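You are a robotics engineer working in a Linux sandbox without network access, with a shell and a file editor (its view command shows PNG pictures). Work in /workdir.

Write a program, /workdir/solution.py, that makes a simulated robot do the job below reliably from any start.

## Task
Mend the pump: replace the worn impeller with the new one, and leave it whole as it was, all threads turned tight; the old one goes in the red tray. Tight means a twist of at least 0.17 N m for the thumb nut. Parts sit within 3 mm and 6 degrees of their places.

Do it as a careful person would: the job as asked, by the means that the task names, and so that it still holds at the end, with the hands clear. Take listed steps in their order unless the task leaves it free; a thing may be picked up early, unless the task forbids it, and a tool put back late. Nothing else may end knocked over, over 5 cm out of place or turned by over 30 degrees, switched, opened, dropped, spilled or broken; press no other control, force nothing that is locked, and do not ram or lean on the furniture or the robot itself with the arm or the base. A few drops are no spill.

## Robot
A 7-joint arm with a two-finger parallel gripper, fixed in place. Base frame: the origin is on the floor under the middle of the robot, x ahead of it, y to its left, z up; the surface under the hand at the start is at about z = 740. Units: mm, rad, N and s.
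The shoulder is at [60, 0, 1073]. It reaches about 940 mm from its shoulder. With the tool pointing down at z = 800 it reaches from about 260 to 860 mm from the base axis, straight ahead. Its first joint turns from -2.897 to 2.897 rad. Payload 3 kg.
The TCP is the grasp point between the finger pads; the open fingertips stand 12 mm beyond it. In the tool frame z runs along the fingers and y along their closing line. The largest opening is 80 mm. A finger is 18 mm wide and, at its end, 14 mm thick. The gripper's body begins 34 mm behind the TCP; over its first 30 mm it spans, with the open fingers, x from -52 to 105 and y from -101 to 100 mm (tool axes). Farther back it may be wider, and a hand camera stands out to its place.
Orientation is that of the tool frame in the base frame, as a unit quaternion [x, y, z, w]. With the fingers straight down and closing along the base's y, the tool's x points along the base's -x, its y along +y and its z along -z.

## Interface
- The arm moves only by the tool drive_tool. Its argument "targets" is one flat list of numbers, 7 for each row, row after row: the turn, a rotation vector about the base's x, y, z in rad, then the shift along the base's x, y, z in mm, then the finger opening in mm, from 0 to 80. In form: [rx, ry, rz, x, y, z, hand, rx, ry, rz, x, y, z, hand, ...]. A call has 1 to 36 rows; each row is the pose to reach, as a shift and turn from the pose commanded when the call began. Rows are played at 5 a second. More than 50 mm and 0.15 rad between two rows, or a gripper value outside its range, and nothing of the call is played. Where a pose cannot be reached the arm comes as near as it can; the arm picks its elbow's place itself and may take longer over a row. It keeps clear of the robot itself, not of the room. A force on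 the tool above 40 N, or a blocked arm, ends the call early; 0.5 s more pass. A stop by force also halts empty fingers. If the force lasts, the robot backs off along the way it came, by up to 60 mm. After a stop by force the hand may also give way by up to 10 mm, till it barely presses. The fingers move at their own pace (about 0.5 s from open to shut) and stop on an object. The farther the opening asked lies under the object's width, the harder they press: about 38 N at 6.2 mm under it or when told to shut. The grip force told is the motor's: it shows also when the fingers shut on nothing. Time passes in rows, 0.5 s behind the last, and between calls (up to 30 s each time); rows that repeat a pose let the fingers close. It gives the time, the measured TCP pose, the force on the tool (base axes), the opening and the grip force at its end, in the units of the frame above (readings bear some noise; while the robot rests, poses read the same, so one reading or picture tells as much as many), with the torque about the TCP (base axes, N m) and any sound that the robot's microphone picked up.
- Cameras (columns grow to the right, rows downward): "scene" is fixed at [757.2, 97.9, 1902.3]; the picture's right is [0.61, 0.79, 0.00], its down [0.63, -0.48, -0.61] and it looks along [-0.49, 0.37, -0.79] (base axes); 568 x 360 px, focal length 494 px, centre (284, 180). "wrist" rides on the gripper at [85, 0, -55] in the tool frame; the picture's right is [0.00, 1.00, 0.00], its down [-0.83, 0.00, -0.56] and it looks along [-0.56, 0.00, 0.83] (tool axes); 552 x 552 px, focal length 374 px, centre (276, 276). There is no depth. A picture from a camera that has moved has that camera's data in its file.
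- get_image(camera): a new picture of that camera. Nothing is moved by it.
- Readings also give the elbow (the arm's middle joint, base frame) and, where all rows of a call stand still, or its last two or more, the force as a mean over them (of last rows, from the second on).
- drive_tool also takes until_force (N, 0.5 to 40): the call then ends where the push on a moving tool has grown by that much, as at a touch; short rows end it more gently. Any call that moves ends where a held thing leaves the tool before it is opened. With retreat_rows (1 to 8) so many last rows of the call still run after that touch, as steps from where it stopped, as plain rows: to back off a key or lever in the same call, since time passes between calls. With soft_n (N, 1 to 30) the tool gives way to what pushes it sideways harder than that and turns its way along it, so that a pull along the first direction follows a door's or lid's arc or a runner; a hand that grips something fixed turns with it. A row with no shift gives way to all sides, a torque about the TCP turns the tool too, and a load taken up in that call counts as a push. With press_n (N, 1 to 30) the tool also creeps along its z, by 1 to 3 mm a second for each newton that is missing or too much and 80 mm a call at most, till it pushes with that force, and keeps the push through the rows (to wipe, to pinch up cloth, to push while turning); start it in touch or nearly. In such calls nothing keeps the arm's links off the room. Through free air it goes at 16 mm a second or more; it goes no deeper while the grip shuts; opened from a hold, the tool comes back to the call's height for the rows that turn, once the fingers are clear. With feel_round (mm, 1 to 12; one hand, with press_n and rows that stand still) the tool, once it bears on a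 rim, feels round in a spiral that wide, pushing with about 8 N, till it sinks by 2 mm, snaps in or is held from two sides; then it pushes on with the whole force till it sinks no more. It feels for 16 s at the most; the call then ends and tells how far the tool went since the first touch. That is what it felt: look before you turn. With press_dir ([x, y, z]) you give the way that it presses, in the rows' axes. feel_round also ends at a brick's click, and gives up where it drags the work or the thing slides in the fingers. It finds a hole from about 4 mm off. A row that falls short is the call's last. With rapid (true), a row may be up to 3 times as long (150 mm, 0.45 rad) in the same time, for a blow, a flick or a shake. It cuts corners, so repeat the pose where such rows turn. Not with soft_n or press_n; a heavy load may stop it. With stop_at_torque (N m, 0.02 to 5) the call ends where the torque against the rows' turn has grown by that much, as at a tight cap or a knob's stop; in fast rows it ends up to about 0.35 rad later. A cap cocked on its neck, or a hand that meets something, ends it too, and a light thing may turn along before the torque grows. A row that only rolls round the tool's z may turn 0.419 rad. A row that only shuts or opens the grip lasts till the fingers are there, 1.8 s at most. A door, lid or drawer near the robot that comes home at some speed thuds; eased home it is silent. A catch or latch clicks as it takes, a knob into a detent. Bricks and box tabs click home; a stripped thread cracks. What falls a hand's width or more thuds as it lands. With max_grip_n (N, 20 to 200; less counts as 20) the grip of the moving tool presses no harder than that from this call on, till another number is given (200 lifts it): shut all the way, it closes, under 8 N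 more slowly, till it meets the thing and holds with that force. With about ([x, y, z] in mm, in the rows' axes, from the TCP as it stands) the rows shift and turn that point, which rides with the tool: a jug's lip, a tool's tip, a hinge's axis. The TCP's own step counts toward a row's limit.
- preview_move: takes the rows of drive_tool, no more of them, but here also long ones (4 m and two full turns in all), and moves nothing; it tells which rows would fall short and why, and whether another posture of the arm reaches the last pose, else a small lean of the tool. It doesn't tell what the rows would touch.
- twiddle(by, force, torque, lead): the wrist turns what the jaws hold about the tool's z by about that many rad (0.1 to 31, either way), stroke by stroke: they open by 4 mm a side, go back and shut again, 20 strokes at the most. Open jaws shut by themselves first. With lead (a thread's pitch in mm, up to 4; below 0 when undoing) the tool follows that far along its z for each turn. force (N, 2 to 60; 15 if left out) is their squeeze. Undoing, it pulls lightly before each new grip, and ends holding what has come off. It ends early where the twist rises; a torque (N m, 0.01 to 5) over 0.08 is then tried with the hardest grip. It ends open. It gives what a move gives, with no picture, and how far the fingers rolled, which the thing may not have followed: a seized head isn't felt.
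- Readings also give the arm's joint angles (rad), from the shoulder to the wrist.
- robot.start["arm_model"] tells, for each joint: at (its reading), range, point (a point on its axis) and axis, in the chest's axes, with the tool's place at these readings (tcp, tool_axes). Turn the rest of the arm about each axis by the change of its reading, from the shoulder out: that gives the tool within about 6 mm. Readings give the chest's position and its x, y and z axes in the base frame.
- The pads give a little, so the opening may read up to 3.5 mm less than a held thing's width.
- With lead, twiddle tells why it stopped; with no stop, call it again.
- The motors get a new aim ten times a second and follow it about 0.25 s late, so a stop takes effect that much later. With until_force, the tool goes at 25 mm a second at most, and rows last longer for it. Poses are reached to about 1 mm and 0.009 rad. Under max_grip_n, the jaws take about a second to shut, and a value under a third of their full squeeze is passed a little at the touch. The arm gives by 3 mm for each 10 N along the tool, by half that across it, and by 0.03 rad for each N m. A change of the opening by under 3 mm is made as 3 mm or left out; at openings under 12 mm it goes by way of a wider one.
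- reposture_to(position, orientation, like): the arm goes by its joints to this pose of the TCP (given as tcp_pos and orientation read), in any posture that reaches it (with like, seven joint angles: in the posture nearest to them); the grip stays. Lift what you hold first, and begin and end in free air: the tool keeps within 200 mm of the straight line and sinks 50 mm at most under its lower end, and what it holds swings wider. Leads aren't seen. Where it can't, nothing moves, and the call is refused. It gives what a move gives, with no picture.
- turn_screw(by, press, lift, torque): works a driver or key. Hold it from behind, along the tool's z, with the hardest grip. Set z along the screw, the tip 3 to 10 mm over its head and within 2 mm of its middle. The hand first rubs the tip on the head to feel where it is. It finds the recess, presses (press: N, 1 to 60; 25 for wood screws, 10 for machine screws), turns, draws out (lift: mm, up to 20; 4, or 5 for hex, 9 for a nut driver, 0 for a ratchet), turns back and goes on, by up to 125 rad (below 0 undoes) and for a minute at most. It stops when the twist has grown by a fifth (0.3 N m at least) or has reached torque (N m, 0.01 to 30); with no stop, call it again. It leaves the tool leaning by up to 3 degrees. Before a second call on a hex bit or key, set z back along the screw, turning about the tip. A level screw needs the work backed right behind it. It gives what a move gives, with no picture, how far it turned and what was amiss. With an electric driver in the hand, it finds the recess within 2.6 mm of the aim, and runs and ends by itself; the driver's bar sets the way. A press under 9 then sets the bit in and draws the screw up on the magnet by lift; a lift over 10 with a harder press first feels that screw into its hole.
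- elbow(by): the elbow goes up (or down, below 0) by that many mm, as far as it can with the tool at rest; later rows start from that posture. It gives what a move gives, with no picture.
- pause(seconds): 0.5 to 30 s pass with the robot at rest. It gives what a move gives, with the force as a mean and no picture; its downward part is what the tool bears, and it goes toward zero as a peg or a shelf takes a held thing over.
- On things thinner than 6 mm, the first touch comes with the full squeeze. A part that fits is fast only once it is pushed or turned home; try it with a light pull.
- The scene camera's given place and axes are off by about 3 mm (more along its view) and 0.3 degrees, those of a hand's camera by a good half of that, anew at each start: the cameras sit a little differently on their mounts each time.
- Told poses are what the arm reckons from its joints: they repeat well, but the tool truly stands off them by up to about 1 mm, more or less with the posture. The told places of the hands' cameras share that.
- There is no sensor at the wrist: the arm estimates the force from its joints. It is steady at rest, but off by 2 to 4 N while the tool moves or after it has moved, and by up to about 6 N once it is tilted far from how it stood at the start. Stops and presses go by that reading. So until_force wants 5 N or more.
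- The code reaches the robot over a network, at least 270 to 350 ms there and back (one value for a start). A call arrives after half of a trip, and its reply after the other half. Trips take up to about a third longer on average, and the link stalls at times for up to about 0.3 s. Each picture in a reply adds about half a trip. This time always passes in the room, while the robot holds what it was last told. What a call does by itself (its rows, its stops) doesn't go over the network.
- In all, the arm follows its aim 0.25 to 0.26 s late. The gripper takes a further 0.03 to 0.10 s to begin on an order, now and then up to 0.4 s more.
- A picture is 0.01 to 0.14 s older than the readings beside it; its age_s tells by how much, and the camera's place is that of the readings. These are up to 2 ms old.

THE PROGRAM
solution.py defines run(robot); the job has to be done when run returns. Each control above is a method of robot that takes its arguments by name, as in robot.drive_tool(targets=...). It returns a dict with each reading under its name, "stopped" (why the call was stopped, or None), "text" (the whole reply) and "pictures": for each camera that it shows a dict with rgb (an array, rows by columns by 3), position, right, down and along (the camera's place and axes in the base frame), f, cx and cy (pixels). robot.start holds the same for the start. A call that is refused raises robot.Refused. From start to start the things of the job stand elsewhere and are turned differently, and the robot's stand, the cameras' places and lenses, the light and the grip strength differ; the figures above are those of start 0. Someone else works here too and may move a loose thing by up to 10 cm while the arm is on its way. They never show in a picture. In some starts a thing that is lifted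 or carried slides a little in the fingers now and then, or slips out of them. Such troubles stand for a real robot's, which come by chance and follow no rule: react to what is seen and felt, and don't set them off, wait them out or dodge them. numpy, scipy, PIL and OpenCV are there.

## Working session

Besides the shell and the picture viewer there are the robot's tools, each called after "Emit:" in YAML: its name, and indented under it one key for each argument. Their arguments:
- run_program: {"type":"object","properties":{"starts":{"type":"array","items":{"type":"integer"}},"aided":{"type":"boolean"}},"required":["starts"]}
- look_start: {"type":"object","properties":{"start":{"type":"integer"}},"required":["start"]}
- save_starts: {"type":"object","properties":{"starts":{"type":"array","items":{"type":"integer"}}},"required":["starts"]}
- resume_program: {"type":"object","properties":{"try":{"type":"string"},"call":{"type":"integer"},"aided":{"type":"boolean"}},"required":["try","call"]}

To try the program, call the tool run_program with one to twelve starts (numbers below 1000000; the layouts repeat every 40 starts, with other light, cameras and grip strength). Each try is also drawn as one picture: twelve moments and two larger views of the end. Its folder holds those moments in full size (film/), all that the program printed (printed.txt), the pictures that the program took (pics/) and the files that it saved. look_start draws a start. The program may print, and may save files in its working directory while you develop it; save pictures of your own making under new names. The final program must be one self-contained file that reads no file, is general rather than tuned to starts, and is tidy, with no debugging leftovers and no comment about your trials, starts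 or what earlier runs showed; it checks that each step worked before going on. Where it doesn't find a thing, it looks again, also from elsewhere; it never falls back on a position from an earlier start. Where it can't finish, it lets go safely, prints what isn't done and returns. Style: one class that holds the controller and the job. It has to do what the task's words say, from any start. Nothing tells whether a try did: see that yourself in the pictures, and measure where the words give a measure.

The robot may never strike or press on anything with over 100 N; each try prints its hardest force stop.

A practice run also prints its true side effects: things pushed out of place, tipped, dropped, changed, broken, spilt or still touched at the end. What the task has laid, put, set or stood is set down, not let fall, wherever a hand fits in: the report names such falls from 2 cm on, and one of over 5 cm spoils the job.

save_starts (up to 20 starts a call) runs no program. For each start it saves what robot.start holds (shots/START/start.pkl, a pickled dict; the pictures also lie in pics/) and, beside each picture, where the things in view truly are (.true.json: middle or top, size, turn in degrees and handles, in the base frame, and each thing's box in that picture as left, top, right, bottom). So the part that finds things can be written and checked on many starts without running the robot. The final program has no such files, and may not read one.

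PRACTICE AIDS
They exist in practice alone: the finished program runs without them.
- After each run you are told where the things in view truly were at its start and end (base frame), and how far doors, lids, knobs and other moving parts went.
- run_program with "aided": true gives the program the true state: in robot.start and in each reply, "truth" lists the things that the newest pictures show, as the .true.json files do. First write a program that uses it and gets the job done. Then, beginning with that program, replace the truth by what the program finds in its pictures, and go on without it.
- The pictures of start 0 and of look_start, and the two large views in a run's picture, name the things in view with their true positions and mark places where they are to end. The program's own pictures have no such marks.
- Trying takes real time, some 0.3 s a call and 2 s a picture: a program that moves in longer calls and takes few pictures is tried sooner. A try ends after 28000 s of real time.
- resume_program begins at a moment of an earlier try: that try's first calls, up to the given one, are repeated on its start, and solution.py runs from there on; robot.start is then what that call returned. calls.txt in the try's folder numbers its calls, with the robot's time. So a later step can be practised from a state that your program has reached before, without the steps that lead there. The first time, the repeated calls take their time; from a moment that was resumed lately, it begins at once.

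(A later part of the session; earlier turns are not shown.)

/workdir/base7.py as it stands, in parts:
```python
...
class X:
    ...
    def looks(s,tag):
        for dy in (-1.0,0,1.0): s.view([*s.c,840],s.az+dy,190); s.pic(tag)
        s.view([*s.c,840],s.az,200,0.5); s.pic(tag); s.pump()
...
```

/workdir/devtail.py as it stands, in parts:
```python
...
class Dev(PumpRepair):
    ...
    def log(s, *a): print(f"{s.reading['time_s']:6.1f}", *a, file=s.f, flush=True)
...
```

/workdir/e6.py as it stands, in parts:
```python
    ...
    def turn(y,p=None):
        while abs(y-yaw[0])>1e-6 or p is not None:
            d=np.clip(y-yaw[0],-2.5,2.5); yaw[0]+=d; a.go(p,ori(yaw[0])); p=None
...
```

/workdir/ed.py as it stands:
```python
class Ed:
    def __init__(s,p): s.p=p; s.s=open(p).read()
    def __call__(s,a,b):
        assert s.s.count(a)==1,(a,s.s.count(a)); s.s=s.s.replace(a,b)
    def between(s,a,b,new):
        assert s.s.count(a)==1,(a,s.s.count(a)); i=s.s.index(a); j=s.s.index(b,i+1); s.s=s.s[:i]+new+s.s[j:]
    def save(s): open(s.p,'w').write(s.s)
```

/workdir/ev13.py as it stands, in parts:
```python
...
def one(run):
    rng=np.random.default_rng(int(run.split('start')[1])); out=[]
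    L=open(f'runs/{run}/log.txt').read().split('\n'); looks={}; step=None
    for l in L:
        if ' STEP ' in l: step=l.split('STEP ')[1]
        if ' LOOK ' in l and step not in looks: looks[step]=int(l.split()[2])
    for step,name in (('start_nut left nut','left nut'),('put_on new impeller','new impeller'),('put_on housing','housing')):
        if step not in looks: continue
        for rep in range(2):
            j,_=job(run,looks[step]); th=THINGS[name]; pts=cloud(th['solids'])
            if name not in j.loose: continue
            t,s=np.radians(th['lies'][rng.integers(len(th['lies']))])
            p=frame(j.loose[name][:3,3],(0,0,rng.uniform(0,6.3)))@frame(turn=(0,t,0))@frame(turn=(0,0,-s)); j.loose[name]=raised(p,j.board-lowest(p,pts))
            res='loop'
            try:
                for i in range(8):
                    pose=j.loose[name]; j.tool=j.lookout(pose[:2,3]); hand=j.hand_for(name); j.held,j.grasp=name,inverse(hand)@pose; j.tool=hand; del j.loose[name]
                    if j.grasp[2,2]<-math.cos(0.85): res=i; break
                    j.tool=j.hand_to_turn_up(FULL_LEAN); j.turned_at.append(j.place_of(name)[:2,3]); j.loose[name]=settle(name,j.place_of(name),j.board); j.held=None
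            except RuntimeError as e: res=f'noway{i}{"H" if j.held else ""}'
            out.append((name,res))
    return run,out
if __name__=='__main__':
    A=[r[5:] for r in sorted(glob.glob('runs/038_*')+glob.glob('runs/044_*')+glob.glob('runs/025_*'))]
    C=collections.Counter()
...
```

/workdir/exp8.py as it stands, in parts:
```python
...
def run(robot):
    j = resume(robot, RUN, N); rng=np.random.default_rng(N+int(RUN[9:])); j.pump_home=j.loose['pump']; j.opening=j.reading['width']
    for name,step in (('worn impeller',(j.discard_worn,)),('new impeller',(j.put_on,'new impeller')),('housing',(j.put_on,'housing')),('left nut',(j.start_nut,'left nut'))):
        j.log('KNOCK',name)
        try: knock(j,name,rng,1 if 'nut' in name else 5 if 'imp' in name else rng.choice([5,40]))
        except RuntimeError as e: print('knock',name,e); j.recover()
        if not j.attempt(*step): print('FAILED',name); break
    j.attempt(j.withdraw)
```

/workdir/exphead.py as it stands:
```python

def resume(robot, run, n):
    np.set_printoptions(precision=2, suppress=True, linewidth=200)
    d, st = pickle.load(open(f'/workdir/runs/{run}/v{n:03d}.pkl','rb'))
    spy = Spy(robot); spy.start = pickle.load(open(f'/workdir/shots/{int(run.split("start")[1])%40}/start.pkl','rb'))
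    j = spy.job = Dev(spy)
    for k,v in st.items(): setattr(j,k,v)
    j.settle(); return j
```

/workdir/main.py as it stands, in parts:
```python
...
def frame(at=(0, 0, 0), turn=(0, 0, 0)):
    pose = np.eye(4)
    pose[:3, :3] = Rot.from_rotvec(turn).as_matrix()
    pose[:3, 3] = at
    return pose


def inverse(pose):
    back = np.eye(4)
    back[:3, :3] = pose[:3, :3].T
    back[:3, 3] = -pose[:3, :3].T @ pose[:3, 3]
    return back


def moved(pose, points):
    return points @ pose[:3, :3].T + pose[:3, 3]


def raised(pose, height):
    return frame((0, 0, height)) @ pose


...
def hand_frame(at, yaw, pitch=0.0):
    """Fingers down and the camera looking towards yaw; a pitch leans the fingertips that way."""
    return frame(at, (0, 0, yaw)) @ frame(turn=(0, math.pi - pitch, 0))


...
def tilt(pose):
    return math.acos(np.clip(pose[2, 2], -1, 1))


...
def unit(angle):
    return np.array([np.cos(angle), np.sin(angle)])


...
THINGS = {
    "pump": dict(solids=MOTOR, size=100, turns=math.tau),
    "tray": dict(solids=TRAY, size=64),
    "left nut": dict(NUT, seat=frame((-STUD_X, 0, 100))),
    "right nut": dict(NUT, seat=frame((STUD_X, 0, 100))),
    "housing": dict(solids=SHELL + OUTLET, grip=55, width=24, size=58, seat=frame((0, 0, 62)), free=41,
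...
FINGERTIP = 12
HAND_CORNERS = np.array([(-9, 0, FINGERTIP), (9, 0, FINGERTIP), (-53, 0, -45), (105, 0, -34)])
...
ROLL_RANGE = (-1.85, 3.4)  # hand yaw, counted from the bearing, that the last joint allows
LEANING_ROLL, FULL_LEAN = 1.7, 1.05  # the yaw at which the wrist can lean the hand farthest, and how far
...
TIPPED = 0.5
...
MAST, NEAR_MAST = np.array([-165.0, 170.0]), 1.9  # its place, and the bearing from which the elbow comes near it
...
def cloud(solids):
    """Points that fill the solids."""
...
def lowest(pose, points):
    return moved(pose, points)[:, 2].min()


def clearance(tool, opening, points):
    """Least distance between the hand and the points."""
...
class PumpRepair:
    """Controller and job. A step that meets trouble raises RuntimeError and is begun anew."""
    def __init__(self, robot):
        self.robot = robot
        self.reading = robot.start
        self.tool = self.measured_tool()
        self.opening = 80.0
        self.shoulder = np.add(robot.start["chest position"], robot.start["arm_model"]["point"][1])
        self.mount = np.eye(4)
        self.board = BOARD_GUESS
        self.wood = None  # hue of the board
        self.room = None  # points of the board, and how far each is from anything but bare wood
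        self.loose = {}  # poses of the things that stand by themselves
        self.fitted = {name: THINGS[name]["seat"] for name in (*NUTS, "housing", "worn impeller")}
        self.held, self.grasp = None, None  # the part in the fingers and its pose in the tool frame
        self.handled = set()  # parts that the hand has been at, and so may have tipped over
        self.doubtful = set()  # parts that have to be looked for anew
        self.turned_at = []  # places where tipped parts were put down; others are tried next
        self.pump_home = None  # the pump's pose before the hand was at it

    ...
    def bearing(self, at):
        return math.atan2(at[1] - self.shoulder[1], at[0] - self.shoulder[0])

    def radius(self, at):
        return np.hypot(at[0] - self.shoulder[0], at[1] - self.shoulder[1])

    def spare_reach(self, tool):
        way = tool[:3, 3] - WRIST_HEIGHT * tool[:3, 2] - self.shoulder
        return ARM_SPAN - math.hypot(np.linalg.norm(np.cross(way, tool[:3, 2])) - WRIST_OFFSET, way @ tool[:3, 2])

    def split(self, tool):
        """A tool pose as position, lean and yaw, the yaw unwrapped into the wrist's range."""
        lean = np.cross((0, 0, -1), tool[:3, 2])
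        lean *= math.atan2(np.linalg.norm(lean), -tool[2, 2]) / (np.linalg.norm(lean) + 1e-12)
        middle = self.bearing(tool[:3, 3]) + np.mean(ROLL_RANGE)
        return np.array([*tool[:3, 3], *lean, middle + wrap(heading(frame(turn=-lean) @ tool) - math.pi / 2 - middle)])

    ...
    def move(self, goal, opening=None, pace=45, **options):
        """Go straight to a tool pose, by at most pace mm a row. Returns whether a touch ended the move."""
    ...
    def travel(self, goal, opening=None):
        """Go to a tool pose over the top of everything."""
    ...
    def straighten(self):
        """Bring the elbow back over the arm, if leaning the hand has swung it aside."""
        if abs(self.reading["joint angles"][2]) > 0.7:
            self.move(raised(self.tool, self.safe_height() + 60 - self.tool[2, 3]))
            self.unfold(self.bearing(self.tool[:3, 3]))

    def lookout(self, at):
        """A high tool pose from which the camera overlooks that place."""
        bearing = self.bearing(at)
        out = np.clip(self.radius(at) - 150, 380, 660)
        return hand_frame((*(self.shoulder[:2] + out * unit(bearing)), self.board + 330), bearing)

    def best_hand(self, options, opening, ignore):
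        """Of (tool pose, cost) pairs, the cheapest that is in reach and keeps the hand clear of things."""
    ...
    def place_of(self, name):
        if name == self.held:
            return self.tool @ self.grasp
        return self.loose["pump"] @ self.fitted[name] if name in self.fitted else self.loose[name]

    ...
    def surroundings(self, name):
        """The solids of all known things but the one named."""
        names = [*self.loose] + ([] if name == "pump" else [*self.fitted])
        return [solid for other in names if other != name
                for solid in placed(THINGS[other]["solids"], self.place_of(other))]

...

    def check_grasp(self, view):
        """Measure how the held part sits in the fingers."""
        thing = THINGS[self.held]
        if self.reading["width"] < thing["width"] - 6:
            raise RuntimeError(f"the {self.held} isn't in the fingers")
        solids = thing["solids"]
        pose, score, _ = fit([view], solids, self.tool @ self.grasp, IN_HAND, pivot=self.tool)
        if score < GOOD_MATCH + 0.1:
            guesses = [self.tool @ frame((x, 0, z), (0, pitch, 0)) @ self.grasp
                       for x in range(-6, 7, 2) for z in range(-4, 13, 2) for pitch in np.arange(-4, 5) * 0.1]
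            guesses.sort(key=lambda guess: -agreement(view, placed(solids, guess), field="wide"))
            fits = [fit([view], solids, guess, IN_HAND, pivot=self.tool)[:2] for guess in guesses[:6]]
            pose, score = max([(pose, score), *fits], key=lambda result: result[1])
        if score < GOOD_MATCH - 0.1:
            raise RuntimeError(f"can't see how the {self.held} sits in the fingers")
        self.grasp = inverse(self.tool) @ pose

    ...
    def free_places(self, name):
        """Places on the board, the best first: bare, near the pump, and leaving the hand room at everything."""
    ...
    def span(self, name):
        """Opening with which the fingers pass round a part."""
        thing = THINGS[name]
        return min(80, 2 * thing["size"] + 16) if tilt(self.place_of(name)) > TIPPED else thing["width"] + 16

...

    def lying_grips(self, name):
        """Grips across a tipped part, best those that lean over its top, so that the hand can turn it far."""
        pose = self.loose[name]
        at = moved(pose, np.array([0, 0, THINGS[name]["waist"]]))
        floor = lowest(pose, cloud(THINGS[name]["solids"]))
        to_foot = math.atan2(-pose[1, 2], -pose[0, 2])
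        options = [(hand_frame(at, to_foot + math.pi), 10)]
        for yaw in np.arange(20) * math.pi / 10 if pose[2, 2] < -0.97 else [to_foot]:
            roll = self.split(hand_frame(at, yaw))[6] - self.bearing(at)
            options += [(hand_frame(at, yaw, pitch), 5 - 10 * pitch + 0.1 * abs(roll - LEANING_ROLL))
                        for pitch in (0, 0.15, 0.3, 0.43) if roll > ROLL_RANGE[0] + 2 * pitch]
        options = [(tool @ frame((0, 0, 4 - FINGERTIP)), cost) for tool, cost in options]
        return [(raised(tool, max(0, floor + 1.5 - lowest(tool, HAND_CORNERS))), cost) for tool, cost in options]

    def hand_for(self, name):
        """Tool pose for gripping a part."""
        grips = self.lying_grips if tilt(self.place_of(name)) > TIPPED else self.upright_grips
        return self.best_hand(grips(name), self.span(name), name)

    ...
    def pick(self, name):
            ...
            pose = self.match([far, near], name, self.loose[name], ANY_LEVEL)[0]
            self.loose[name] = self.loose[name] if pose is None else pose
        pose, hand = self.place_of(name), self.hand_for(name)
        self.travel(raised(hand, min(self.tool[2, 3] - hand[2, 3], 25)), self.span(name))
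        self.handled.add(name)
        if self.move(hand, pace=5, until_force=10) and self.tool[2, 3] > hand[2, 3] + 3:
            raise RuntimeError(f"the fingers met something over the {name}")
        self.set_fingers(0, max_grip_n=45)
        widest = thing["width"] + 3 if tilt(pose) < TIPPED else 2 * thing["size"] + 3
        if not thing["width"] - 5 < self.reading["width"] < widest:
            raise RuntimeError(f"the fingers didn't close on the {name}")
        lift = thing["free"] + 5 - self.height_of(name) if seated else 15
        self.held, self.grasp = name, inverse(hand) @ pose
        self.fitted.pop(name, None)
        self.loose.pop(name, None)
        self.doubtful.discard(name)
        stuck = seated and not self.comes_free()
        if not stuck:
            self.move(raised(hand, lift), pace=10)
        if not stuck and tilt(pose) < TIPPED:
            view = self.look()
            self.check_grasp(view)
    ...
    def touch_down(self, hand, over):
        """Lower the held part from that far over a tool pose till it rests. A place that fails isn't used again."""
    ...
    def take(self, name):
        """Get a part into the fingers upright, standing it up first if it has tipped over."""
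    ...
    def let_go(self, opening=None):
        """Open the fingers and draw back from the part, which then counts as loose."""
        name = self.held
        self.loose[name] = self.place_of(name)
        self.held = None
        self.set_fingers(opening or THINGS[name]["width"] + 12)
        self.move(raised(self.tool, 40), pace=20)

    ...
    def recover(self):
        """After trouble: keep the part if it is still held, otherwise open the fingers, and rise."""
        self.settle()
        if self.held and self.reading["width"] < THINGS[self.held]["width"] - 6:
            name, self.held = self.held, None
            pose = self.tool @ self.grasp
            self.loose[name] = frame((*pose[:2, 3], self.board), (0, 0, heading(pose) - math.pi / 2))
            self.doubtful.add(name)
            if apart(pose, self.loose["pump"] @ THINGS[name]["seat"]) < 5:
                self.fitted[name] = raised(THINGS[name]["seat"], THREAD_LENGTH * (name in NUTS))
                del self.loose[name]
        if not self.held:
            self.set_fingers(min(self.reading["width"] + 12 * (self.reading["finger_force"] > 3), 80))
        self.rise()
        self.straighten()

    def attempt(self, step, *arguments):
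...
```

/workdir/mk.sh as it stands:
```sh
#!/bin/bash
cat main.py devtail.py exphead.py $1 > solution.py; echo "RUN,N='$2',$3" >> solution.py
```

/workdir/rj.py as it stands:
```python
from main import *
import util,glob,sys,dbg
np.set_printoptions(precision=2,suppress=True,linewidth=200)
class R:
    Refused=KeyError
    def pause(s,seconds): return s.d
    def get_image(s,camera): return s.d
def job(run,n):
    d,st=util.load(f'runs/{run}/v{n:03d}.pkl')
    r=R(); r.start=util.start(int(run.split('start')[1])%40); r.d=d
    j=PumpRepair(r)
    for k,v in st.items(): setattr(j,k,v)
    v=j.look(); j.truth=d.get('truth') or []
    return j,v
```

```bash
cd /workdir && python - <<'EOF'
from ed import Ed
r=Ed('main.py')
r.between('''    def regrip_room(self, at, obstacles):''','''    def touch_down(''','''    def resting_hands(self, at, lean):
        """Tool poses that rest the held part at a place: leaning back if it is held over its top, else upright."""
        points = cloud(THINGS[self.held]["solids"])
        if self.grasp[0, 2] > -0.1:
            ways = [(LEANING_ROLL, pitch) for pitch in np.linspace(-lean, 0, 16)]
        else:
            ways = [(roll, 0) for roll in (LEANING_ROLL - math.pi, -0.65, 2.35, 3.15)]
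        for roll, pitch in ways:
            tool = hand_frame((0, 0, 0), self.bearing(at) + roll, pitch)
            part = tool @ self.grasp
            tool = frame((*(at - moved(part, points.mean(0))[:2]), self.board - lowest(part, points))) @ tool
            if lowest(tool, HAND_CORNERS) > self.board + 1:
                yield tool

    def regrip_room(self, part, obstacles):
        """Room and reach that the hand has for gripping a tipped part over its top."""
        at = moved(part, np.array([0, 0, THINGS[self.held]["waist"]]))
        grips = [hand_frame((*at[:2], self.board + 16), to_foot(part), pitch) for pitch in (0, GRIP_LEAN)]
        return min(min(clearance(tool, 60, obstacles), self.spare_reach(tool)) for tool in grips)

    def hand_to_turn_up(self, lean):
        """Tool pose that puts the held part down as near to upright as may be, or else ready for the next turn."""
        name, pump = self.held, self.bearing(self.loose["pump"][:2, 3])
        obstacles, options = cloud(self.surroundings(name)), []
        places = [at for at in self.free_places(name)
                  if not FOREARM_SWEEP[0] < pump - self.bearing(at) < FOREARM_SWEEP[1]]
        for rank, at in enumerate(places[::1 + len(places) // 50]):
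            used = sum(math.dist(at, other) < 35 for other in self.turned_at)
            cost = 0.08 * rank + 3 * used + 30 * max(0, self.bearing(at) - NEAR_MAST)
            for tool in self.resting_hands(at, lean):
                part = tool @ self.grasp
                unfinished = 10 + 0.5 * max(0, 20 - self.regrip_room(part, obstacles)) if tilt(part) > TIPPED else 0
                options.append((tool, cost + 10 * tilt(part) + unfinished))
        return self.best_hand(options, min(80, 2 * THINGS[name]["size"] + 22), name)

''')
r('''def apart(a, b):''','''def to_foot(pose):
    """Direction on the floor from a tipped part's top to its foot."""
    return math.atan2(-pose[1, 2], -pose[0, 2])


def apart(a, b):''')
r('''        to_foot = math.atan2(-pose[1, 2], -pose[0, 2])
        options = [(hand_frame(at, to_foot + math.pi), 10)]
        for yaw in np.arange(20) * math.pi / 10 if pose[2, 2] < -0.97 else [to_foot]:''','''        options = [(hand_frame(at, to_foot(pose) + math.pi), 10)]
        for yaw in np.arange(20) * math.pi / 10 if pose[2, 2] < -0.97 else [to_foot(pose)]:''')
r('''for pitch in (0, 0.15, 0.3, 0.43) if roll''','''for pitch in (0, 0.15, 0.3, GRIP_LEAN) if roll''')
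r('''FOREARM_SWEEP = (''','''GRIP_LEAN = 0.43  # how far the hand can lean forward with its fingertips at the board
FOREARM_SWEEP = (''')
r.save()
EOF
awk 'length > 120' main.py; time OMP_NUM_THREADS=1 timeout 570 python ev13.py v | cut -c1-150
```

```text
025_start2 [('left nut', 2), ('left nut', 'noway0'), ('new impeller', 1), ('new impeller', 1), ('housing', 2), ('housing', 2)]
025_start4 [('left nut', 2), ('left nut', 2), ('new impeller', 'noway1'), ('new impeller', 2), ('housing', 2), ('housing', 1)]
025_start5 [('left nut', 2), ('left nut', 2), ('new impeller', 2), ('new impeller', 'noway0'), ('housing', 1), ('housing', 1)]
025_start7 [('left nut', 2), ('left nut', 2), ('new impeller', 2), ('new impeller', 'noway0'), ('housing', 2), ('housing', 1)]
038_start219 [('left nut', 1), ('left nut', 4), ('new impeller', 2), ('new impeller', 2), ('housing', 'noway0H'), ('housing', 'noway0H')]
038_start221 [('left nut', 1), ('left nut', 'noway0'), ('new impeller', 2), ('new impeller', 2), ('housing', 1), ('housing', 1)]
038_start225 [('left nut', 2), ('left nut', 2), ('new impeller', 1), ('new impeller', 'noway0'), ('housing', 2), ('housing', 2)]
044_start229 [('left nut', 2), ('left nut', 2), ('new impeller', 2), ('new impeller', 'noway0'), ('housing', 2), ('housing', 2)]
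044_start230 [('left nut', 2), ('left nut', 1), ('new impeller', 2), ('new impeller', 2), ('housing', 'noway0'), ('housing', 2)]
044_start232 [('left nut', 2), ('left nut', 2), ('new impeller', 3), ('new impeller', 'noway0'), ('housing', 2), ('housing', 2)]
('housing', 'noway0') 1
('housing', 'noway0H') 2
('housing', 1) 27
('housing', 2) 40
('left nut', 'noway0') 2
('left nut', 1) 16
('left nut', 2) 48
('left nut', 3) 3
('left nut', 4) 1
('new impeller', 'noway0') 5
('new impeller', 'noway1') 1
('new impeller', 1) 15
('new impeller', 2) 42
('new impeller', 3) 7
real	2m38.324s
user	5m13.114s
sys	0m0.458s
```

```bash
cd /workdir && python - <<'EOF'
from ed import Ed
r=Ed('main.py')
r('''        return math.atan2(at[1] - self.shoulder[1], at[0] - self.shoulder[0])''','''        return np.arctan2(at[1] - self.shoulder[1], at[0] - self.shoulder[0])''')
r('''    def free_places(self, name):
''','''    def free_places(self, name, leaning=False):
''')
r('''        lack, crowding = (''','''        if leaning:
            behind = self.bearing(taken["pump"]) - self.bearing(points.T)
            margins.append(np.where((FOREARM_SWEEP[0] < behind) & (behind < FOREARM_SWEEP[1]), -1000, 1000))
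        lack, crowding = (''')
r("lack[order[0]] + 2]]","lack[order[0]] + 4]]")
r('''        name, pump = self.held, self.bearing(self.loose["pump"][:2, 3])
        obstacles, options = cloud(self.surroundings(name)), []
        places = [at for at in self.free_places(name)
                  if not FOREARM_SWEEP[0] < pump - self.bearing(at) < FOREARM_SWEEP[1]]
''','''        name, options = self.held, []
        obstacles, places = cloud(self.surroundings(name)), self.free_places(name, leaning=True)
''')
r.save()
EOF
cat > ev16.py <<'EOF'
from ev13 import *
def extra(j,name,kind):
    pose=j.loose[name]; at=moved(pose,np.array([0,0,THINGS[name]['waist']])); floor=lowest(pose,cloud(THINGS[name]['solids'])); f=to_foot(pose)
    ways={'pitch':[(f+k*math.pi,p) for k in (0,1) for p in (-0.5,-0.25,0.2,0.43)],'faces':[(f+k*math.pi/2,p) for k in (-1,1) for p in (0,0.2,0.43,-0.3)],
          'skew':[(f+k*math.pi+d,p) for k in (0,1) for d in (-0.3,0.3) for p in (0,0.3,-0.3)]}[kind]
    o=[hand_frame(at,y,p)@frame((0,0,4-FINGERTIP)) for y,p in ways]
    return [(raised(t,max(0,floor+1.5-lowest(t,HAND_CORNERS))),0) for t in o]
def one2(run):
    rng=np.random.default_rng(1); L=open(f'runs/{run}/log.txt').read().split('\n'); looks={}; step=None; out=[]
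    for l in L:
        if ' STEP ' in l: step=l.split('STEP ')[1]
        if ' LOOK ' in l and step not in looks: looks[step]=int(l.split()[2])
    j,_=job(run,looks['start_nut left nut']); name='left nut'; pts=cloud(THINGS[name]['solids'])
    for k in range(60):
        d=rng.uniform(100,190); at=j.loose['pump'][:2,3]+d*unit(rng.uniform(0,6.3))
        if j.radius(at)>800: continue
        p=frame((*at,0),(0,0,rng.uniform(0,6.3)))@frame(turn=(0,math.pi/2,0)); j.loose[name]=raised(p,j.board-lowest(p,pts)); j.tool=j.lookout(at)
        def ok(o):
            try: j.best_hand(o,j.span(name),name); return True
            except RuntimeError: return False
        b=ok(j.lying_grips(name)); out.append([d,b,*[b or ok(extra(j,name,k)) for k in ('pitch','faces','skew')]])
    return out
if __name__=='__main__':
    with Pool(4) as P: R=np.vstack(P.map(one2,[r[5:] for r in sorted(glob.glob('runs/044_*'))]))
    for a,b in ((100,125),(125,150),(150,190)): print(a,b,R[(R[:,0]>a)&(R[:,0]<b)][:,1:].mean(0))
EOF
OMP_NUM_THREADS=1 python ev16.py
```

```text
100 125 [0.25 0.4  0.64 0.53]
125 150 [0.37 0.57 0.8  0.67]
150 190 [0.79 0.86 0.96 0.94]
```

```bash
cd /workdir && python - <<'EOF'
from ed import Ed
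r=Ed('main.py')
r.between('''    def lying_grips(self, name):''','''    def hand_for(''','''    def lying_grips(self, name):
        """Grips on a tipped part: best across it and leaning over its top, so that the hand can turn it far."""
        pose = self.loose[name]
        points = moved(pose, cloud(THINGS[name]["solids"]))
        at, middle = moved(pose, np.array([0, 0, THINGS[name]["waist"]])), (points.min(0) + points.max(0)) / 2
        options = [(hand_frame(at, to_foot(pose) + math.pi), 10)]
        options += [(hand_frame(middle, to_foot(pose) + turn, pitch), 20 + pitch)  # by its two ends
                    for turn in (-math.pi / 2, math.pi / 2) for pitch in (0, 0.2, GRIP_LEAN)]
        for yaw in np.arange(20) * math.pi / 10 if pose[2, 2] < -0.97 else [to_foot(pose)]:
            roll = self.split(hand_frame(at, yaw))[6] - self.bearing(at)
            options += [(hand_frame(at, yaw, pitch), 5 - 10 * pitch + 0.1 * abs(roll - LEANING_ROLL))
                        for pitch in (0, 0.15, 0.3, GRIP_LEAN) if roll > ROLL_RANGE[0] + 2 * pitch]
        options = [(tool @ frame((0, 0, 4 - FINGERTIP)), cost) for tool, cost in options]
        floor = points[:, 2].min()
        return [(raised(tool, max(0, floor + 1.5 - lowest(tool, HAND_CORNERS))), cost) for tool, cost in options]

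''')
r('''        widest = thing["width"] + 3 if tilt(pose) < TIPPED else 2 * thing["size"] + 3
        if not thing["width"] - 5 < self.reading["width"] < widest:
''','''        least, most = (thing["width"] - 5, thing["width"] + 3) if tilt(pose) < TIPPED else (9, self.span(name) - 8)
        if not least < self.reading["width"] < most:
''')
r('''        self.held, self.grasp = name, inverse(hand) @ pose
''','''        self.held, self.grasp, self.held_width = name, inverse(hand) @ pose, self.reading["width"]
''')
r('''        self.handled = set()''','''        self.held_width = 0.0  # the opening when the fingers closed on it
        self.handled = set()''')
r('''        thing = THINGS[self.held]
        if self.reading["width"] < thing["width"] - 6:
            raise RuntimeError(f"the {self.held} isn't in the fingers")
        solids = thing["solids"]
''','''        if self.lost_hold():
            raise RuntimeError(f"the {self.held} isn't in the fingers")
        solids = THINGS[self.held]["solids"]
''')
r('''    def check_grasp(self, view):''','''    def lost_hold(self):
        return self.reading["width"] < min(self.held_width, THINGS[self.held]["width"]) - 5

    def check_grasp(self, view):''')
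r('''        if self.held and self.reading["width"] < THINGS[self.held]["width"] - 6:''','''        if self.held and self.lost_hold():''')
r('''        if self.grasp[0, 2] > -0.1:
''','''        if self.grasp[0, 2] > -0.1 and abs(self.grasp[1, 2]) < 0.5:
''')
r.save()
EOF
awk 'length > 120' main.py; OMP_NUM_THREADS=1 timeout 570 python ev13.py v | cut -c1-150; cat at.py; grep -n "STEP\|LOOK 2[4-6]" runs/044_start23[67]/log.txt | head -40
```

```text
('housing', 1) 28
('housing', 2) 42
('left nut', 1) 16
('left nut', 2) 52
('left nut', 3) 2
('new impeller', 1) 14
('new impeller', 2) 48
('new impeller', 3) 8
import sys,re,glob,util
def call_of(run,n):
    d,_=util.load(f'runs/{run}/v{n:03d}.pkl'); k=0
    for l in open(f'runs/{run}/calls.txt'):
        if 'get_image' in l:
            k+=1
            if k==n: return l.strip()
if __name__=='__main__':
    for run in sys.argv[2:]:
        for f in sorted(glob.glob(f'runs/{run}/v*.pkl')):
            d,st=util.load(f)
            if eval(sys.argv[1],dict(st,d=d)): n=int(f[-7:-4]); print(run,n,call_of(run,n)); break
runs/044_start236/log.txt:1:   0.0 STEP find_pump
runs/044_start236/log.txt:15:  33.5 STEP survey
runs/044_start236/log.txt:20:  45.9 STEP remove_nut left nut
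runs/044_start236/log.txt:52: 171.8 STEP remove_nut right nut
runs/044_start236/log.txt:88: 306.3 STEP lay_aside housing
runs/044_start236/log.txt:97: 331.4 LOOK 24 [306.7, 686.8, 825.8] w 23.2
runs/044_start236/log.txt:100: 340.2 LOOK 25 [305.6, 686.8, 845.2] w 36.5
runs/044_start236/log.txt:102: 340.2 STEP discard_worn
runs/044_start236/log.txt:103: 348.0 LOOK 26 [504.1, 597.9, 885.0] w 30.4
runs/044_start236/log.txt:118: 376.9 STEP put_on new impeller
runs/044_start236/log.txt:135: 413.8 STEP put_on housing
runs/044_start236/log.txt:152: 451.9 STEP start_nut left nut
runs/044_start236/log.txt:183: 570.4 STEP start_nut right nut
runs/044_start236/log.txt:214: 682.4 STEP tighten
runs/044_start236/log.txt:263: 832.4 STEP put_pump_back
runs/044_start236/log.txt:266: 837.2 STEP withdraw
runs/044_start237/log.txt:1:   0.0 STEP find_pump
runs/044_start237/log.txt:15:  32.4 STEP survey
runs/044_start237/log.txt:20:  44.2 STEP remove_nut left nut
runs/044_start237/log.txt:51: 153.6 STEP remove_nut right nut
runs/044_start237/log.txt:82: 260.3 STEP lay_aside housing
runs/044_start237/log.txt:94: 291.1 LOOK 24 [637.3, 217.3, 845.1] w 36.1
runs/044_start237/log.txt:96: 291.1 STEP discard_worn
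runs/044_start237/log.txt:97: 298.0 LOOK 25 [743.7, 29.1, 886.0] w 30.1
runs/044_start237/log.txt:103: 307.1 LOOK 26 [743.8, 29.2, 867.9] w 12.9
runs/044_start237/log.txt:112: 324.7 STEP put_on new impeller
runs/044_start237/log.txt:129: 358.6 STEP put_on housing
runs/044_start237/log.txt:159: 433.0 STEP start_nut left nut
runs/044_start237/log.txt:203: 567.0 STEP start_nut right nut
runs/044_start237/log.txt:234: 674.1 STEP tighten
runs/044_start237/log.txt:283: 818.2 STEP put_pump_back
runs/044_start237/log.txt:286: 821.9 STEP withdraw
```

```bash
cd /workdir && python - <<'EOF'
s=open('exp8.py').read()
s=s.replace("        if not j.attempt(*step)","""        mode=MODES[('worn impeller','new impeller','housing','left nut').index(name)]; n0=len(j.turned_at)
        def grips(nm):
            o=PumpRepair.lying_grips(j,nm)
            if len(j.turned_at)>n0 or not mode: return o
            return [(t,c-25 if (mode=='ends' and c>=20) or (mode=='back' and c==10) else c) for t,c in o]
        j.lying_grips=grips; t0=j.reading['time_s']
        ok=j.attempt(*step); print(name,mode,'turns',len(j.turned_at)-n0,'took',round(j.reading['time_s']-t0))
        if not ok""")
s="MODES=[['ends','back','ends','ends'],['back','ends','back','back'],[None,'ends',None,'ends']][VAR]\n"+s
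for v in range(3): open(f'exp10_{v}.py','w').write(f'VAR={v}\n'+s)
EOF
python at.py "'housing' in loose and held is None" 044_start236 044_start237 044_start228 044_start235; ./mk.sh exp10_0.py 044_start237 24
```

```text
044_start236 25 138 340.6 s get_image
044_start237 24 126 291.4 s get_image
044_start228 24 130 309.8 s get_image
044_start235 24 128 298.8 s get_image
```

Emit:
resume_program:
  try: "044_start237"
  call: 126
  aided: true

```text
start 237: the program ran to its end; ended at 1230 s after 424 calls; force stops 0; side effects: none; picture: runs/057_start237/film.png
truly, at the start (base frame, mm): pump motor middle [745.0, 28.0, 806.0], turned -89.0 degrees; pump seal middle [745.0, 28.0, 808.0], turned -89.0 degrees; new impeller middle [568.0, -70.0, 761.0], turned 10.0 degrees; pump housing middle [733.0, 28.0, 839.0], turned -89.0 degrees; thumb nut middle [744.0, 76.0, 856.0], turned -89.0 degrees; thumb nut middle [746.0, -20.0, 856.0], turned -89.0 degrees; red tray top [629.0, -166.0, 753.0], turned 115.0 degrees; tray middle [629.0, -166.0, 760.0], turned -155.0 degrees
truly, at the end (base frame, mm): pump motor middle [743.0, 29.0, 806.0], turned -88.0 degrees; pump seal middle [744.0, 29.0, 808.0], turned -88.0 degrees; pump housing middle [732.0, 29.0, 839.0], turned -88.0 degrees; thumb nut middle [742.0, 77.0, 856.0], turned -101.0 degrees; thumb nut middle [763.0, 200.0, 756.0], turned -129.0 degrees; worn impeller middle [631.0, -168.0, 765.0], turned 30.0 degrees; red tray top [629.0, -166.0, 753.0], turned 115.0 degrees; drain pump board middle [689.0, 24.0, 744.0], turned -89.0 degrees; tray middle [629.0, -166.0, 760.0], turned -155.0 degrees
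worn impeller ends turns 2 took 196
new impeller back turns 2 took 147
994 s: stopped in row 5: the held thing left the tool; the commanded pose is now the measured one
housing ends turns 3 took 310
knock left nut stopped in row 5: the held thing left the tool; the commanded pose is now the measured one
left nut ends turns 0 took 144
```

```bash
cd /workdir && ./mk.sh exp10_1.py 044_start228 24
```

```text
(no output)
```

Emit:
resume_program:
  try: "044_start228"
  call: 130
  aided: true

```text
start 228: the program ran to its end; ended at 1014 s after 318 calls; force stops 0; side effects: none; picture: runs/058_start228/film.png
truly, at the start (base frame, mm): pump motor middle [637.0, 12.0, 806.0], turned -108.0 degrees; pump seal middle [637.0, 12.0, 808.0], turned -108.0 degrees; new impeller middle [568.0, -175.0, 761.0], turned -119.0 degrees; pump housing middle [625.0, 16.0, 839.0], turned -108.0 degrees; thumb nut middle [651.0, 58.0, 856.0], turned -108.0 degrees; thumb nut middle [622.0, -34.0, 856.0], turned -108.0 degrees; red tray top [629.0, -286.0, 753.0], turned 179.0 degrees; tray middle [629.0, -286.0, 760.0], turned -91.0 degrees; drain pump board middle [692.0, -17.0, 744.0], turned -91.0 degrees
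truly, at the end (base frame, mm): pump motor middle [635.0, 13.0, 806.0], turned -107.0 degrees; pump seal middle [635.0, 13.0, 808.0], turned -107.0 degrees; pump housing middle [624.0, 17.0, 839.0], turned -107.0 degrees; thumb nut middle [649.0, 59.0, 856.0], turned 63.0 degrees; thumb nut middle [746.0, 148.0, 756.0], turned 134.0 degrees; worn impeller middle [632.0, -286.0, 765.0], turned 35.0 degrees; red tray top [629.0, -286.0, 753.0], turned 179.0 degrees; drain pump board middle [692.0, -17.0, 744.0], turned -91.0 degrees
worn impeller back turns 2 took 187
knock new impeller stopped in row 5: the arm was blocked (forearm on something outside); the commanded pose is now the measured one
new impeller ends turns 0 took 14
housing back turns 2 took 202
left nut back turns 0 took 146
```

```bash
cd /workdir && cp main_056.py solution.py
```

```text
(no output)
```

```bash
cd /workdir && grep -A14 "KNOCK new" runs/058_start228/log.txt | cut -c1-200 | tail -8; grep -A16 "KNOCK left" runs/058_start228/log.txt | cut -c1-170 | tail -9; grep -h "TURN_UP\|hand pitch" runs/05[78]_*/log.txt | cut -c1-120
```

```text
 547.8    drive {'max_grip_n': 45} [567.0, -175.0, 776.6] aim [ 566.76 -175.07  776.75] F [-0.2, 2.7, 0.0] Tz -0.17 w 12.5 35.3 q7 -2.122  
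 550.6 LOOK 22 [567.1, -175.3, 791.3] w 12.5
 550.6    grasp new impeller 0.63 [10.82  0.15 24.83] tilt 0.013 err [-0.72 -0.06  0.22] -176.5 0
 566.5    drive {'until_force': 6} [531.5, 146.1, 788.9] aim [530.72 143.83 777.73] F [-1.2, 0.7, -0.3] Tz 0.18 w 12.5 34.7 q7 -1.927 stopped in row 5: the arm was blocked (forearm on  
 566.5 RECOVER new impeller
 576.5 STEP put_on new impeller
 582.2 LOOK 23 [635.6, 11.5, 870.0] w 12.5
 582.2    grasp new impeller 0.57 [11.28  0.16 24.82] tilt 0.022 err [-0.74 -0.31  0.74] -175.5 1
 847.0 LOOK 43 [673.5, -158.8, 779.4] w 24.1
 847.0    grasp left nut 0.8 [ 3.15  0.25 14.97] tilt 0.011 err [-0.84  0.63  0.17] 130.6 0
 859.2    drive {'until_force': 6} [544.5, 145.3, 768.8] aim [543.62 144.8  769.14] F [-0.4, 2.6, -1.1] Tz 0.06 w 24.1 35.3 q7 -0.405  
 862.1 STEP start_nut left nut
 869.8 LOOK 44 [427.6, 99.0, 1078.8] w 74.9
 869.8    search left nut [0.77] [551.28 124.07 749.72] tilt 0 err [-0.72  0.07  0.72] -175.0 0
 874.9 LOOK 45 [551.4, 124.3, 883.4] w 40.9
 874.9    match left nut 0.78 [551.24 124.07 749.75] tilt 0 err [-0.76  0.07  0.75] -175.0 0
 878.1 LOOK 46 [551.0, 123.9, 795.4] w 40.9
 374.1 TURN_UP worn impeller [ 0.   -0.93  0.36] [-2.97  6.69  7.64]
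 389.4    hand pitch 0
 443.0 TURN_UP worn impeller [0.88 0.   0.47] [-19.47  -0.    -2.25]
 468.4    hand pitch 60
 584.8 TURN_UP new impeller [-0.84 -0.    0.54] [18.53  0.   -3.86]
 603.2    hand pitch 0
 645.9 TURN_UP new impeller [ 1.   -0.    0.07] [-21.4   -0.     7.66]
 668.6    hand pitch 60
 817.7 TURN_UP housing [ 0.  1. -0.] [  0.   -25.    21.76]
 832.2    hand pitch 0
 883.8 TURN_UP housing [-1.  0.  0.] [51.  0.  8.]
 902.7    hand pitch 0
 942.2 TURN_UP housing [ 0.91  0.   -0.42] [-46.36   0.    29.25]
 966.1    hand pitch 60
 393.2 TURN_UP worn impeller [-0.91  0.    0.41] [20.04 -0.   -1.08]
 409.1    hand pitch 0
 455.8 TURN_UP worn impeller [ 1.   -0.   -0.08] [-21.93  -0.     9.76]
 481.7    hand pitch 60
 690.0 TURN_UP housing [-1. -0. -0.] [51.    0.    8.03]
 707.1    hand pitch 0
 760.6 TURN_UP housing [ 0.91 -0.   -0.42] [-46.3    0.    29.39]
 788.8    hand pitch 0
```

```bash
cd /workdir && cat > exp11.py <<'EOF'
def lay_on_side(j,name):
    def grips(name):
        at=moved(j.place_of(name),np.array([0,0,THINGS[name]['grip']]))
        o=[(hand_frame(at,j.bearing(at)+t,0.43),abs(t-1.7)) for t in np.arange(-0.9,3,0.2)]
        return [(raised(t,max(0,j.board+1.5-lowest(t,HAND_CORNERS))),c) for t,c in o]
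    j.upright_grips=grips; j.take(name); del j.upright_grips
    points=cloud(THINGS[name]['solids']); options=[]
    for rank,at in enumerate(j.free_places(name,True)[::15]):
        tool=hand_frame((0,0,0),j.bearing(at)+1.7,-1.05); part=tool@j.grasp
        tool=frame((*(at-moved(part,points.mean(0))[:2]),j.board-lowest(part,points)))@tool
        options.append((raised(tool,max(0,j.board+1.5-lowest(tool,HAND_CORNERS))),0.1*rank))
    hand=j.best_hand(options,48,name); j.travel(raised(hand,25)); j.move(hand,pace=2,until_force=6)
    j.let_go(48); j.doubtful.add(name); j.straighten()
def run(robot):
    j = resume(robot, RUN, N); j.pump_home=j.loose['pump']; j.opening=j.reading['width']
    for name,mode in (('left nut','ends'),('right nut','back'),('left nut',None)):
        j.log('KNOCK',name)
        try: lay_on_side(j,name)
        except RuntimeError as e: print('knock',name,e); j.recover()
        n0=len(j.turned_at)
        def grips(nm):
            o=PumpRepair.lying_grips(j,nm)
            if len(j.turned_at)>n0 or not mode: return o
            return [(t,c-25 if (mode=='ends' and c>=20) or (mode=='back' and c==10) else c) for t,c in o]
        j.lying_grips=grips; t0=j.reading['time_s']
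        ok=j.attempt(j.lay_aside,name); print(name,mode,'turns',len(j.turned_at)-n0,'took',round(j.reading['time_s']-t0),ok)
    j.attempt(j.withdraw)
EOF
./mk.sh exp11.py 044_start228 24
```

```text
(no output)
```

Emit:
resume_program:
  try: "044_start228"
  call: 130
  aided: true

```text
start 228: the program ran to its end; ended at 1285 s after 489 calls; force stops 0; side effects: none; picture: runs/059_start228/film.png
truly, at the start (base frame, mm): pump motor middle [637.0, 12.0, 806.0], turned -108.0 degrees; pump seal middle [637.0, 12.0, 808.0], turned -108.0 degrees; new impeller middle [568.0, -175.0, 761.0], turned -119.0 degrees; pump housing middle [625.0, 16.0, 839.0], turned -108.0 degrees; thumb nut middle [651.0, 58.0, 856.0], turned -108.0 degrees; thumb nut middle [622.0, -34.0, 856.0], turned -108.0 degrees; red tray top [629.0, -286.0, 753.0], turned 179.0 degrees; tray middle [629.0, -286.0, 760.0], turned -91.0 degrees; drain pump board middle [692.0, -17.0, 744.0], turned -91.0 degrees
truly, at the end (base frame, mm): pump motor middle [636.0, 13.0, 806.0], turned -107.0 degrees; pump seal middle [636.0, 13.0, 808.0], turned -107.0 degrees; new impeller middle [568.0, -175.0, 761.0], turned -119.0 degrees; pump housing middle [627.0, 225.0, 777.0], turned -71.0 degrees; thumb nut middle [673.0, -159.0, 756.0], turned -95.0 degrees; thumb nut middle [745.0, 147.0, 756.0], turned -26.0 degrees; worn impeller middle [636.0, 13.0, 829.0], turned -107.0 degrees; red tray top [629.0, -286.0, 753.0], turned 179.0 degrees; drain pump board middle [692.0, -17.0, 744.0], turned -91.0 degrees
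632 s: the left nut doesn't stand up
left nut ends turns 8 took 458 True
right nut back turns 3 took 231 True
left nut None turns 2 took 167 True
```

```bash
cd /workdir && cp main_056.py solution.py; grep -h "KNOCK\|TURN_UP\|hand pitch\|RECOVER\|search left\|search right" runs/059_*/log.txt | cut -c1-130
```

```text
 311.3 KNOCK left nut
 355.9    search left nut [0.64] [541.59 328.88 765.52] tilt 180 err [-1.41 -0.12 16.52] -29.0 180
 379.2 TURN_UP left nut [0. 0. 1.] [ 0. -0.  1.]
 398.5    hand pitch 44
 405.9    search left nut [0.71] [808.34 110.51 765.68] tilt 180 err [-1.66  0.51 16.68] 16.0 180
 417.3    search left nut [0.48] [809.81 110.59 763.05] tilt 180 err [-0.19  0.59 14.05] -92.0 180
 426.4 TURN_UP left nut [0.42 0.   0.91] [-2.14 -0.    3.35]
 444.4    hand pitch 32
 451.4    search left nut [0.74] [809.31 106.02 765.26] tilt 180 err [-1.69  0.02 16.26] 20.0 180
 462.1    search left nut [0.32] [811.25 103.   765.08] tilt 180 err [ 0.25 -3.   16.08] 20.0 180
 471.6 TURN_UP left nut [ 0.42 -0.    0.91] [-2.14  0.    3.35]
 491.0    hand pitch 24
 497.8    search left nut [0.65] [ 503.39 -382.78  764.58] tilt 180 err [-0.61  1.22 15.58] 69.0 180
 508.3    search left nut [0.56] [ 503.6  -383.59  763.33] tilt 180 err [-0.4   0.41 14.33] -120.0 180
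 517.5 TURN_UP left nut [0.42 0.   0.91] [-2.14 -0.    3.35]
 540.1    hand pitch 0
 542.8    search left nut [0.61] [ 559.07 -371.97  764.85] tilt 180 err [-0.93  1.03 15.85] 61.0 180
 555.9    search left nut [0.57] [ 559.3  -373.39  763.59] tilt 180 err [-0.7  -0.39 14.59] -110.0 180
 565.3 TURN_UP left nut [0.42 0.   0.91] [-2.14 -0.    3.35]
 584.7    hand pitch 32
 591.7    search left nut [0.7] [810.88 107.61 765.31] tilt 180 err [-1.12  0.61 16.31] 6.0 180
 602.6    search left nut [0.33] [812.5  104.25 765.13] tilt 180 err [ 0.5  -2.75 16.13] 6.0 180
 612.4 TURN_UP left nut [ 0.42 -0.    0.91] [-2.14  0.    3.35]
 632.1    hand pitch 20
 632.1 RECOVER None
 641.5    search left nut [0.66] [ 644.92 -398.34  765.49] tilt 180 err [-1.08  1.66 16.49] 73.0 180
 652.4    search left nut [0.53] [ 645.63 -399.35  762.96] tilt 180 err [-0.37  0.65 13.96] -143.0 180
 661.5 TURN_UP left nut [0.42 0.   0.91] [-2.14 -0.    3.35]
 682.8    hand pitch 52
 690.2    search left nut None
 697.6    search left nut None
 706.5    search left nut None
 719.2    search left nut [0.59] [793.78 223.53 760.66] tilt 90 err [-3.22  6.53 14.66] -89.9 90
 735.9    search left nut [0.57] [793.9  222.17 761.93] tilt 89 err [-3.1   5.17 15.93] -90.1 90
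 745.1 TURN_UP left nut [ 0.91 -0.   -0.41] [-8.2  -0.   11.72]
 768.7    hand pitch 0
 771.2    search left nut [0.73] [554.96 313.24 748.9 ] tilt 0 err [-0.04  0.24 -0.1 ] 36.0 0
 806.5 KNOCK right nut
 853.8    search right nut [0.71] [530.54 316.79 765.26] tilt 180 err [-2.46 -0.21 16.26] -157.0 180
 877.0 TURN_UP right nut [-0.  0.  1.] [ 0.   0.  -0.5]
 900.4    hand pitch 52
 908.0    search right nut [0.68] [801.52 174.47 765.64] tilt 180 err [-2.48  0.47 16.64] -52.0 180
 918.8    search right nut [0.3] [804.04 170.43 765.49] tilt 180 err [ 0.04 -3.57 16.49] -52.0 180
 928.2 TURN_UP right nut [0.42 0.   0.91] [-2.14 -0.    3.35]
 947.5    hand pitch 52
 954.9    search right nut None
 962.4    search right nut None
 970.9    search right nut None
 983.3    search right nut [0.52] [757.01 332.3  760.57] tilt 90 err [-3.99  6.3  13.57] 90.3 90
1006.7 TURN_UP right nut [ 0.91  0.   -0.42] [-8.19  0.   11.74]
1025.3    hand pitch 48
1032.6    search right nut [0.72] [590.05 322.17 748.78] tilt 0 err [-0.95  1.17 -0.22] -136.0 0
1076.3 KNOCK left nut
1118.7    search left nut [0.72] [515.44 202.22 765.69] tilt 180 err [-1.56  0.22 16.69] 74.0 180
1128.2    search left nut [0.39] [514.96 197.84 765.53] tilt 177 err [-2.04 -4.16 16.53] 74.0 180
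1137.4 TURN_UP left nut [0.46 0.01 0.89] [-2.79 -0.11  2.99]
1163.4    hand pitch 0
1166.2    search left nut None
1173.7    search left nut None
1182.1    search left nut None
1194.3    search left nut [0.54] [730.09 363.56 760.27] tilt 89 err [-3.91  5.56 16.27] 90.7 90
1217.4 TURN_UP left nut [ 0.91 -0.   -0.42] [-8.17  0.   11.78]
1235.4    hand pitch 48
1243.1    search left nut [0.81] [526.5  187.6  749.59] tilt 0 err [-0.5   0.6   0.59] 96.0 0
1277.8 RECOVER None
```

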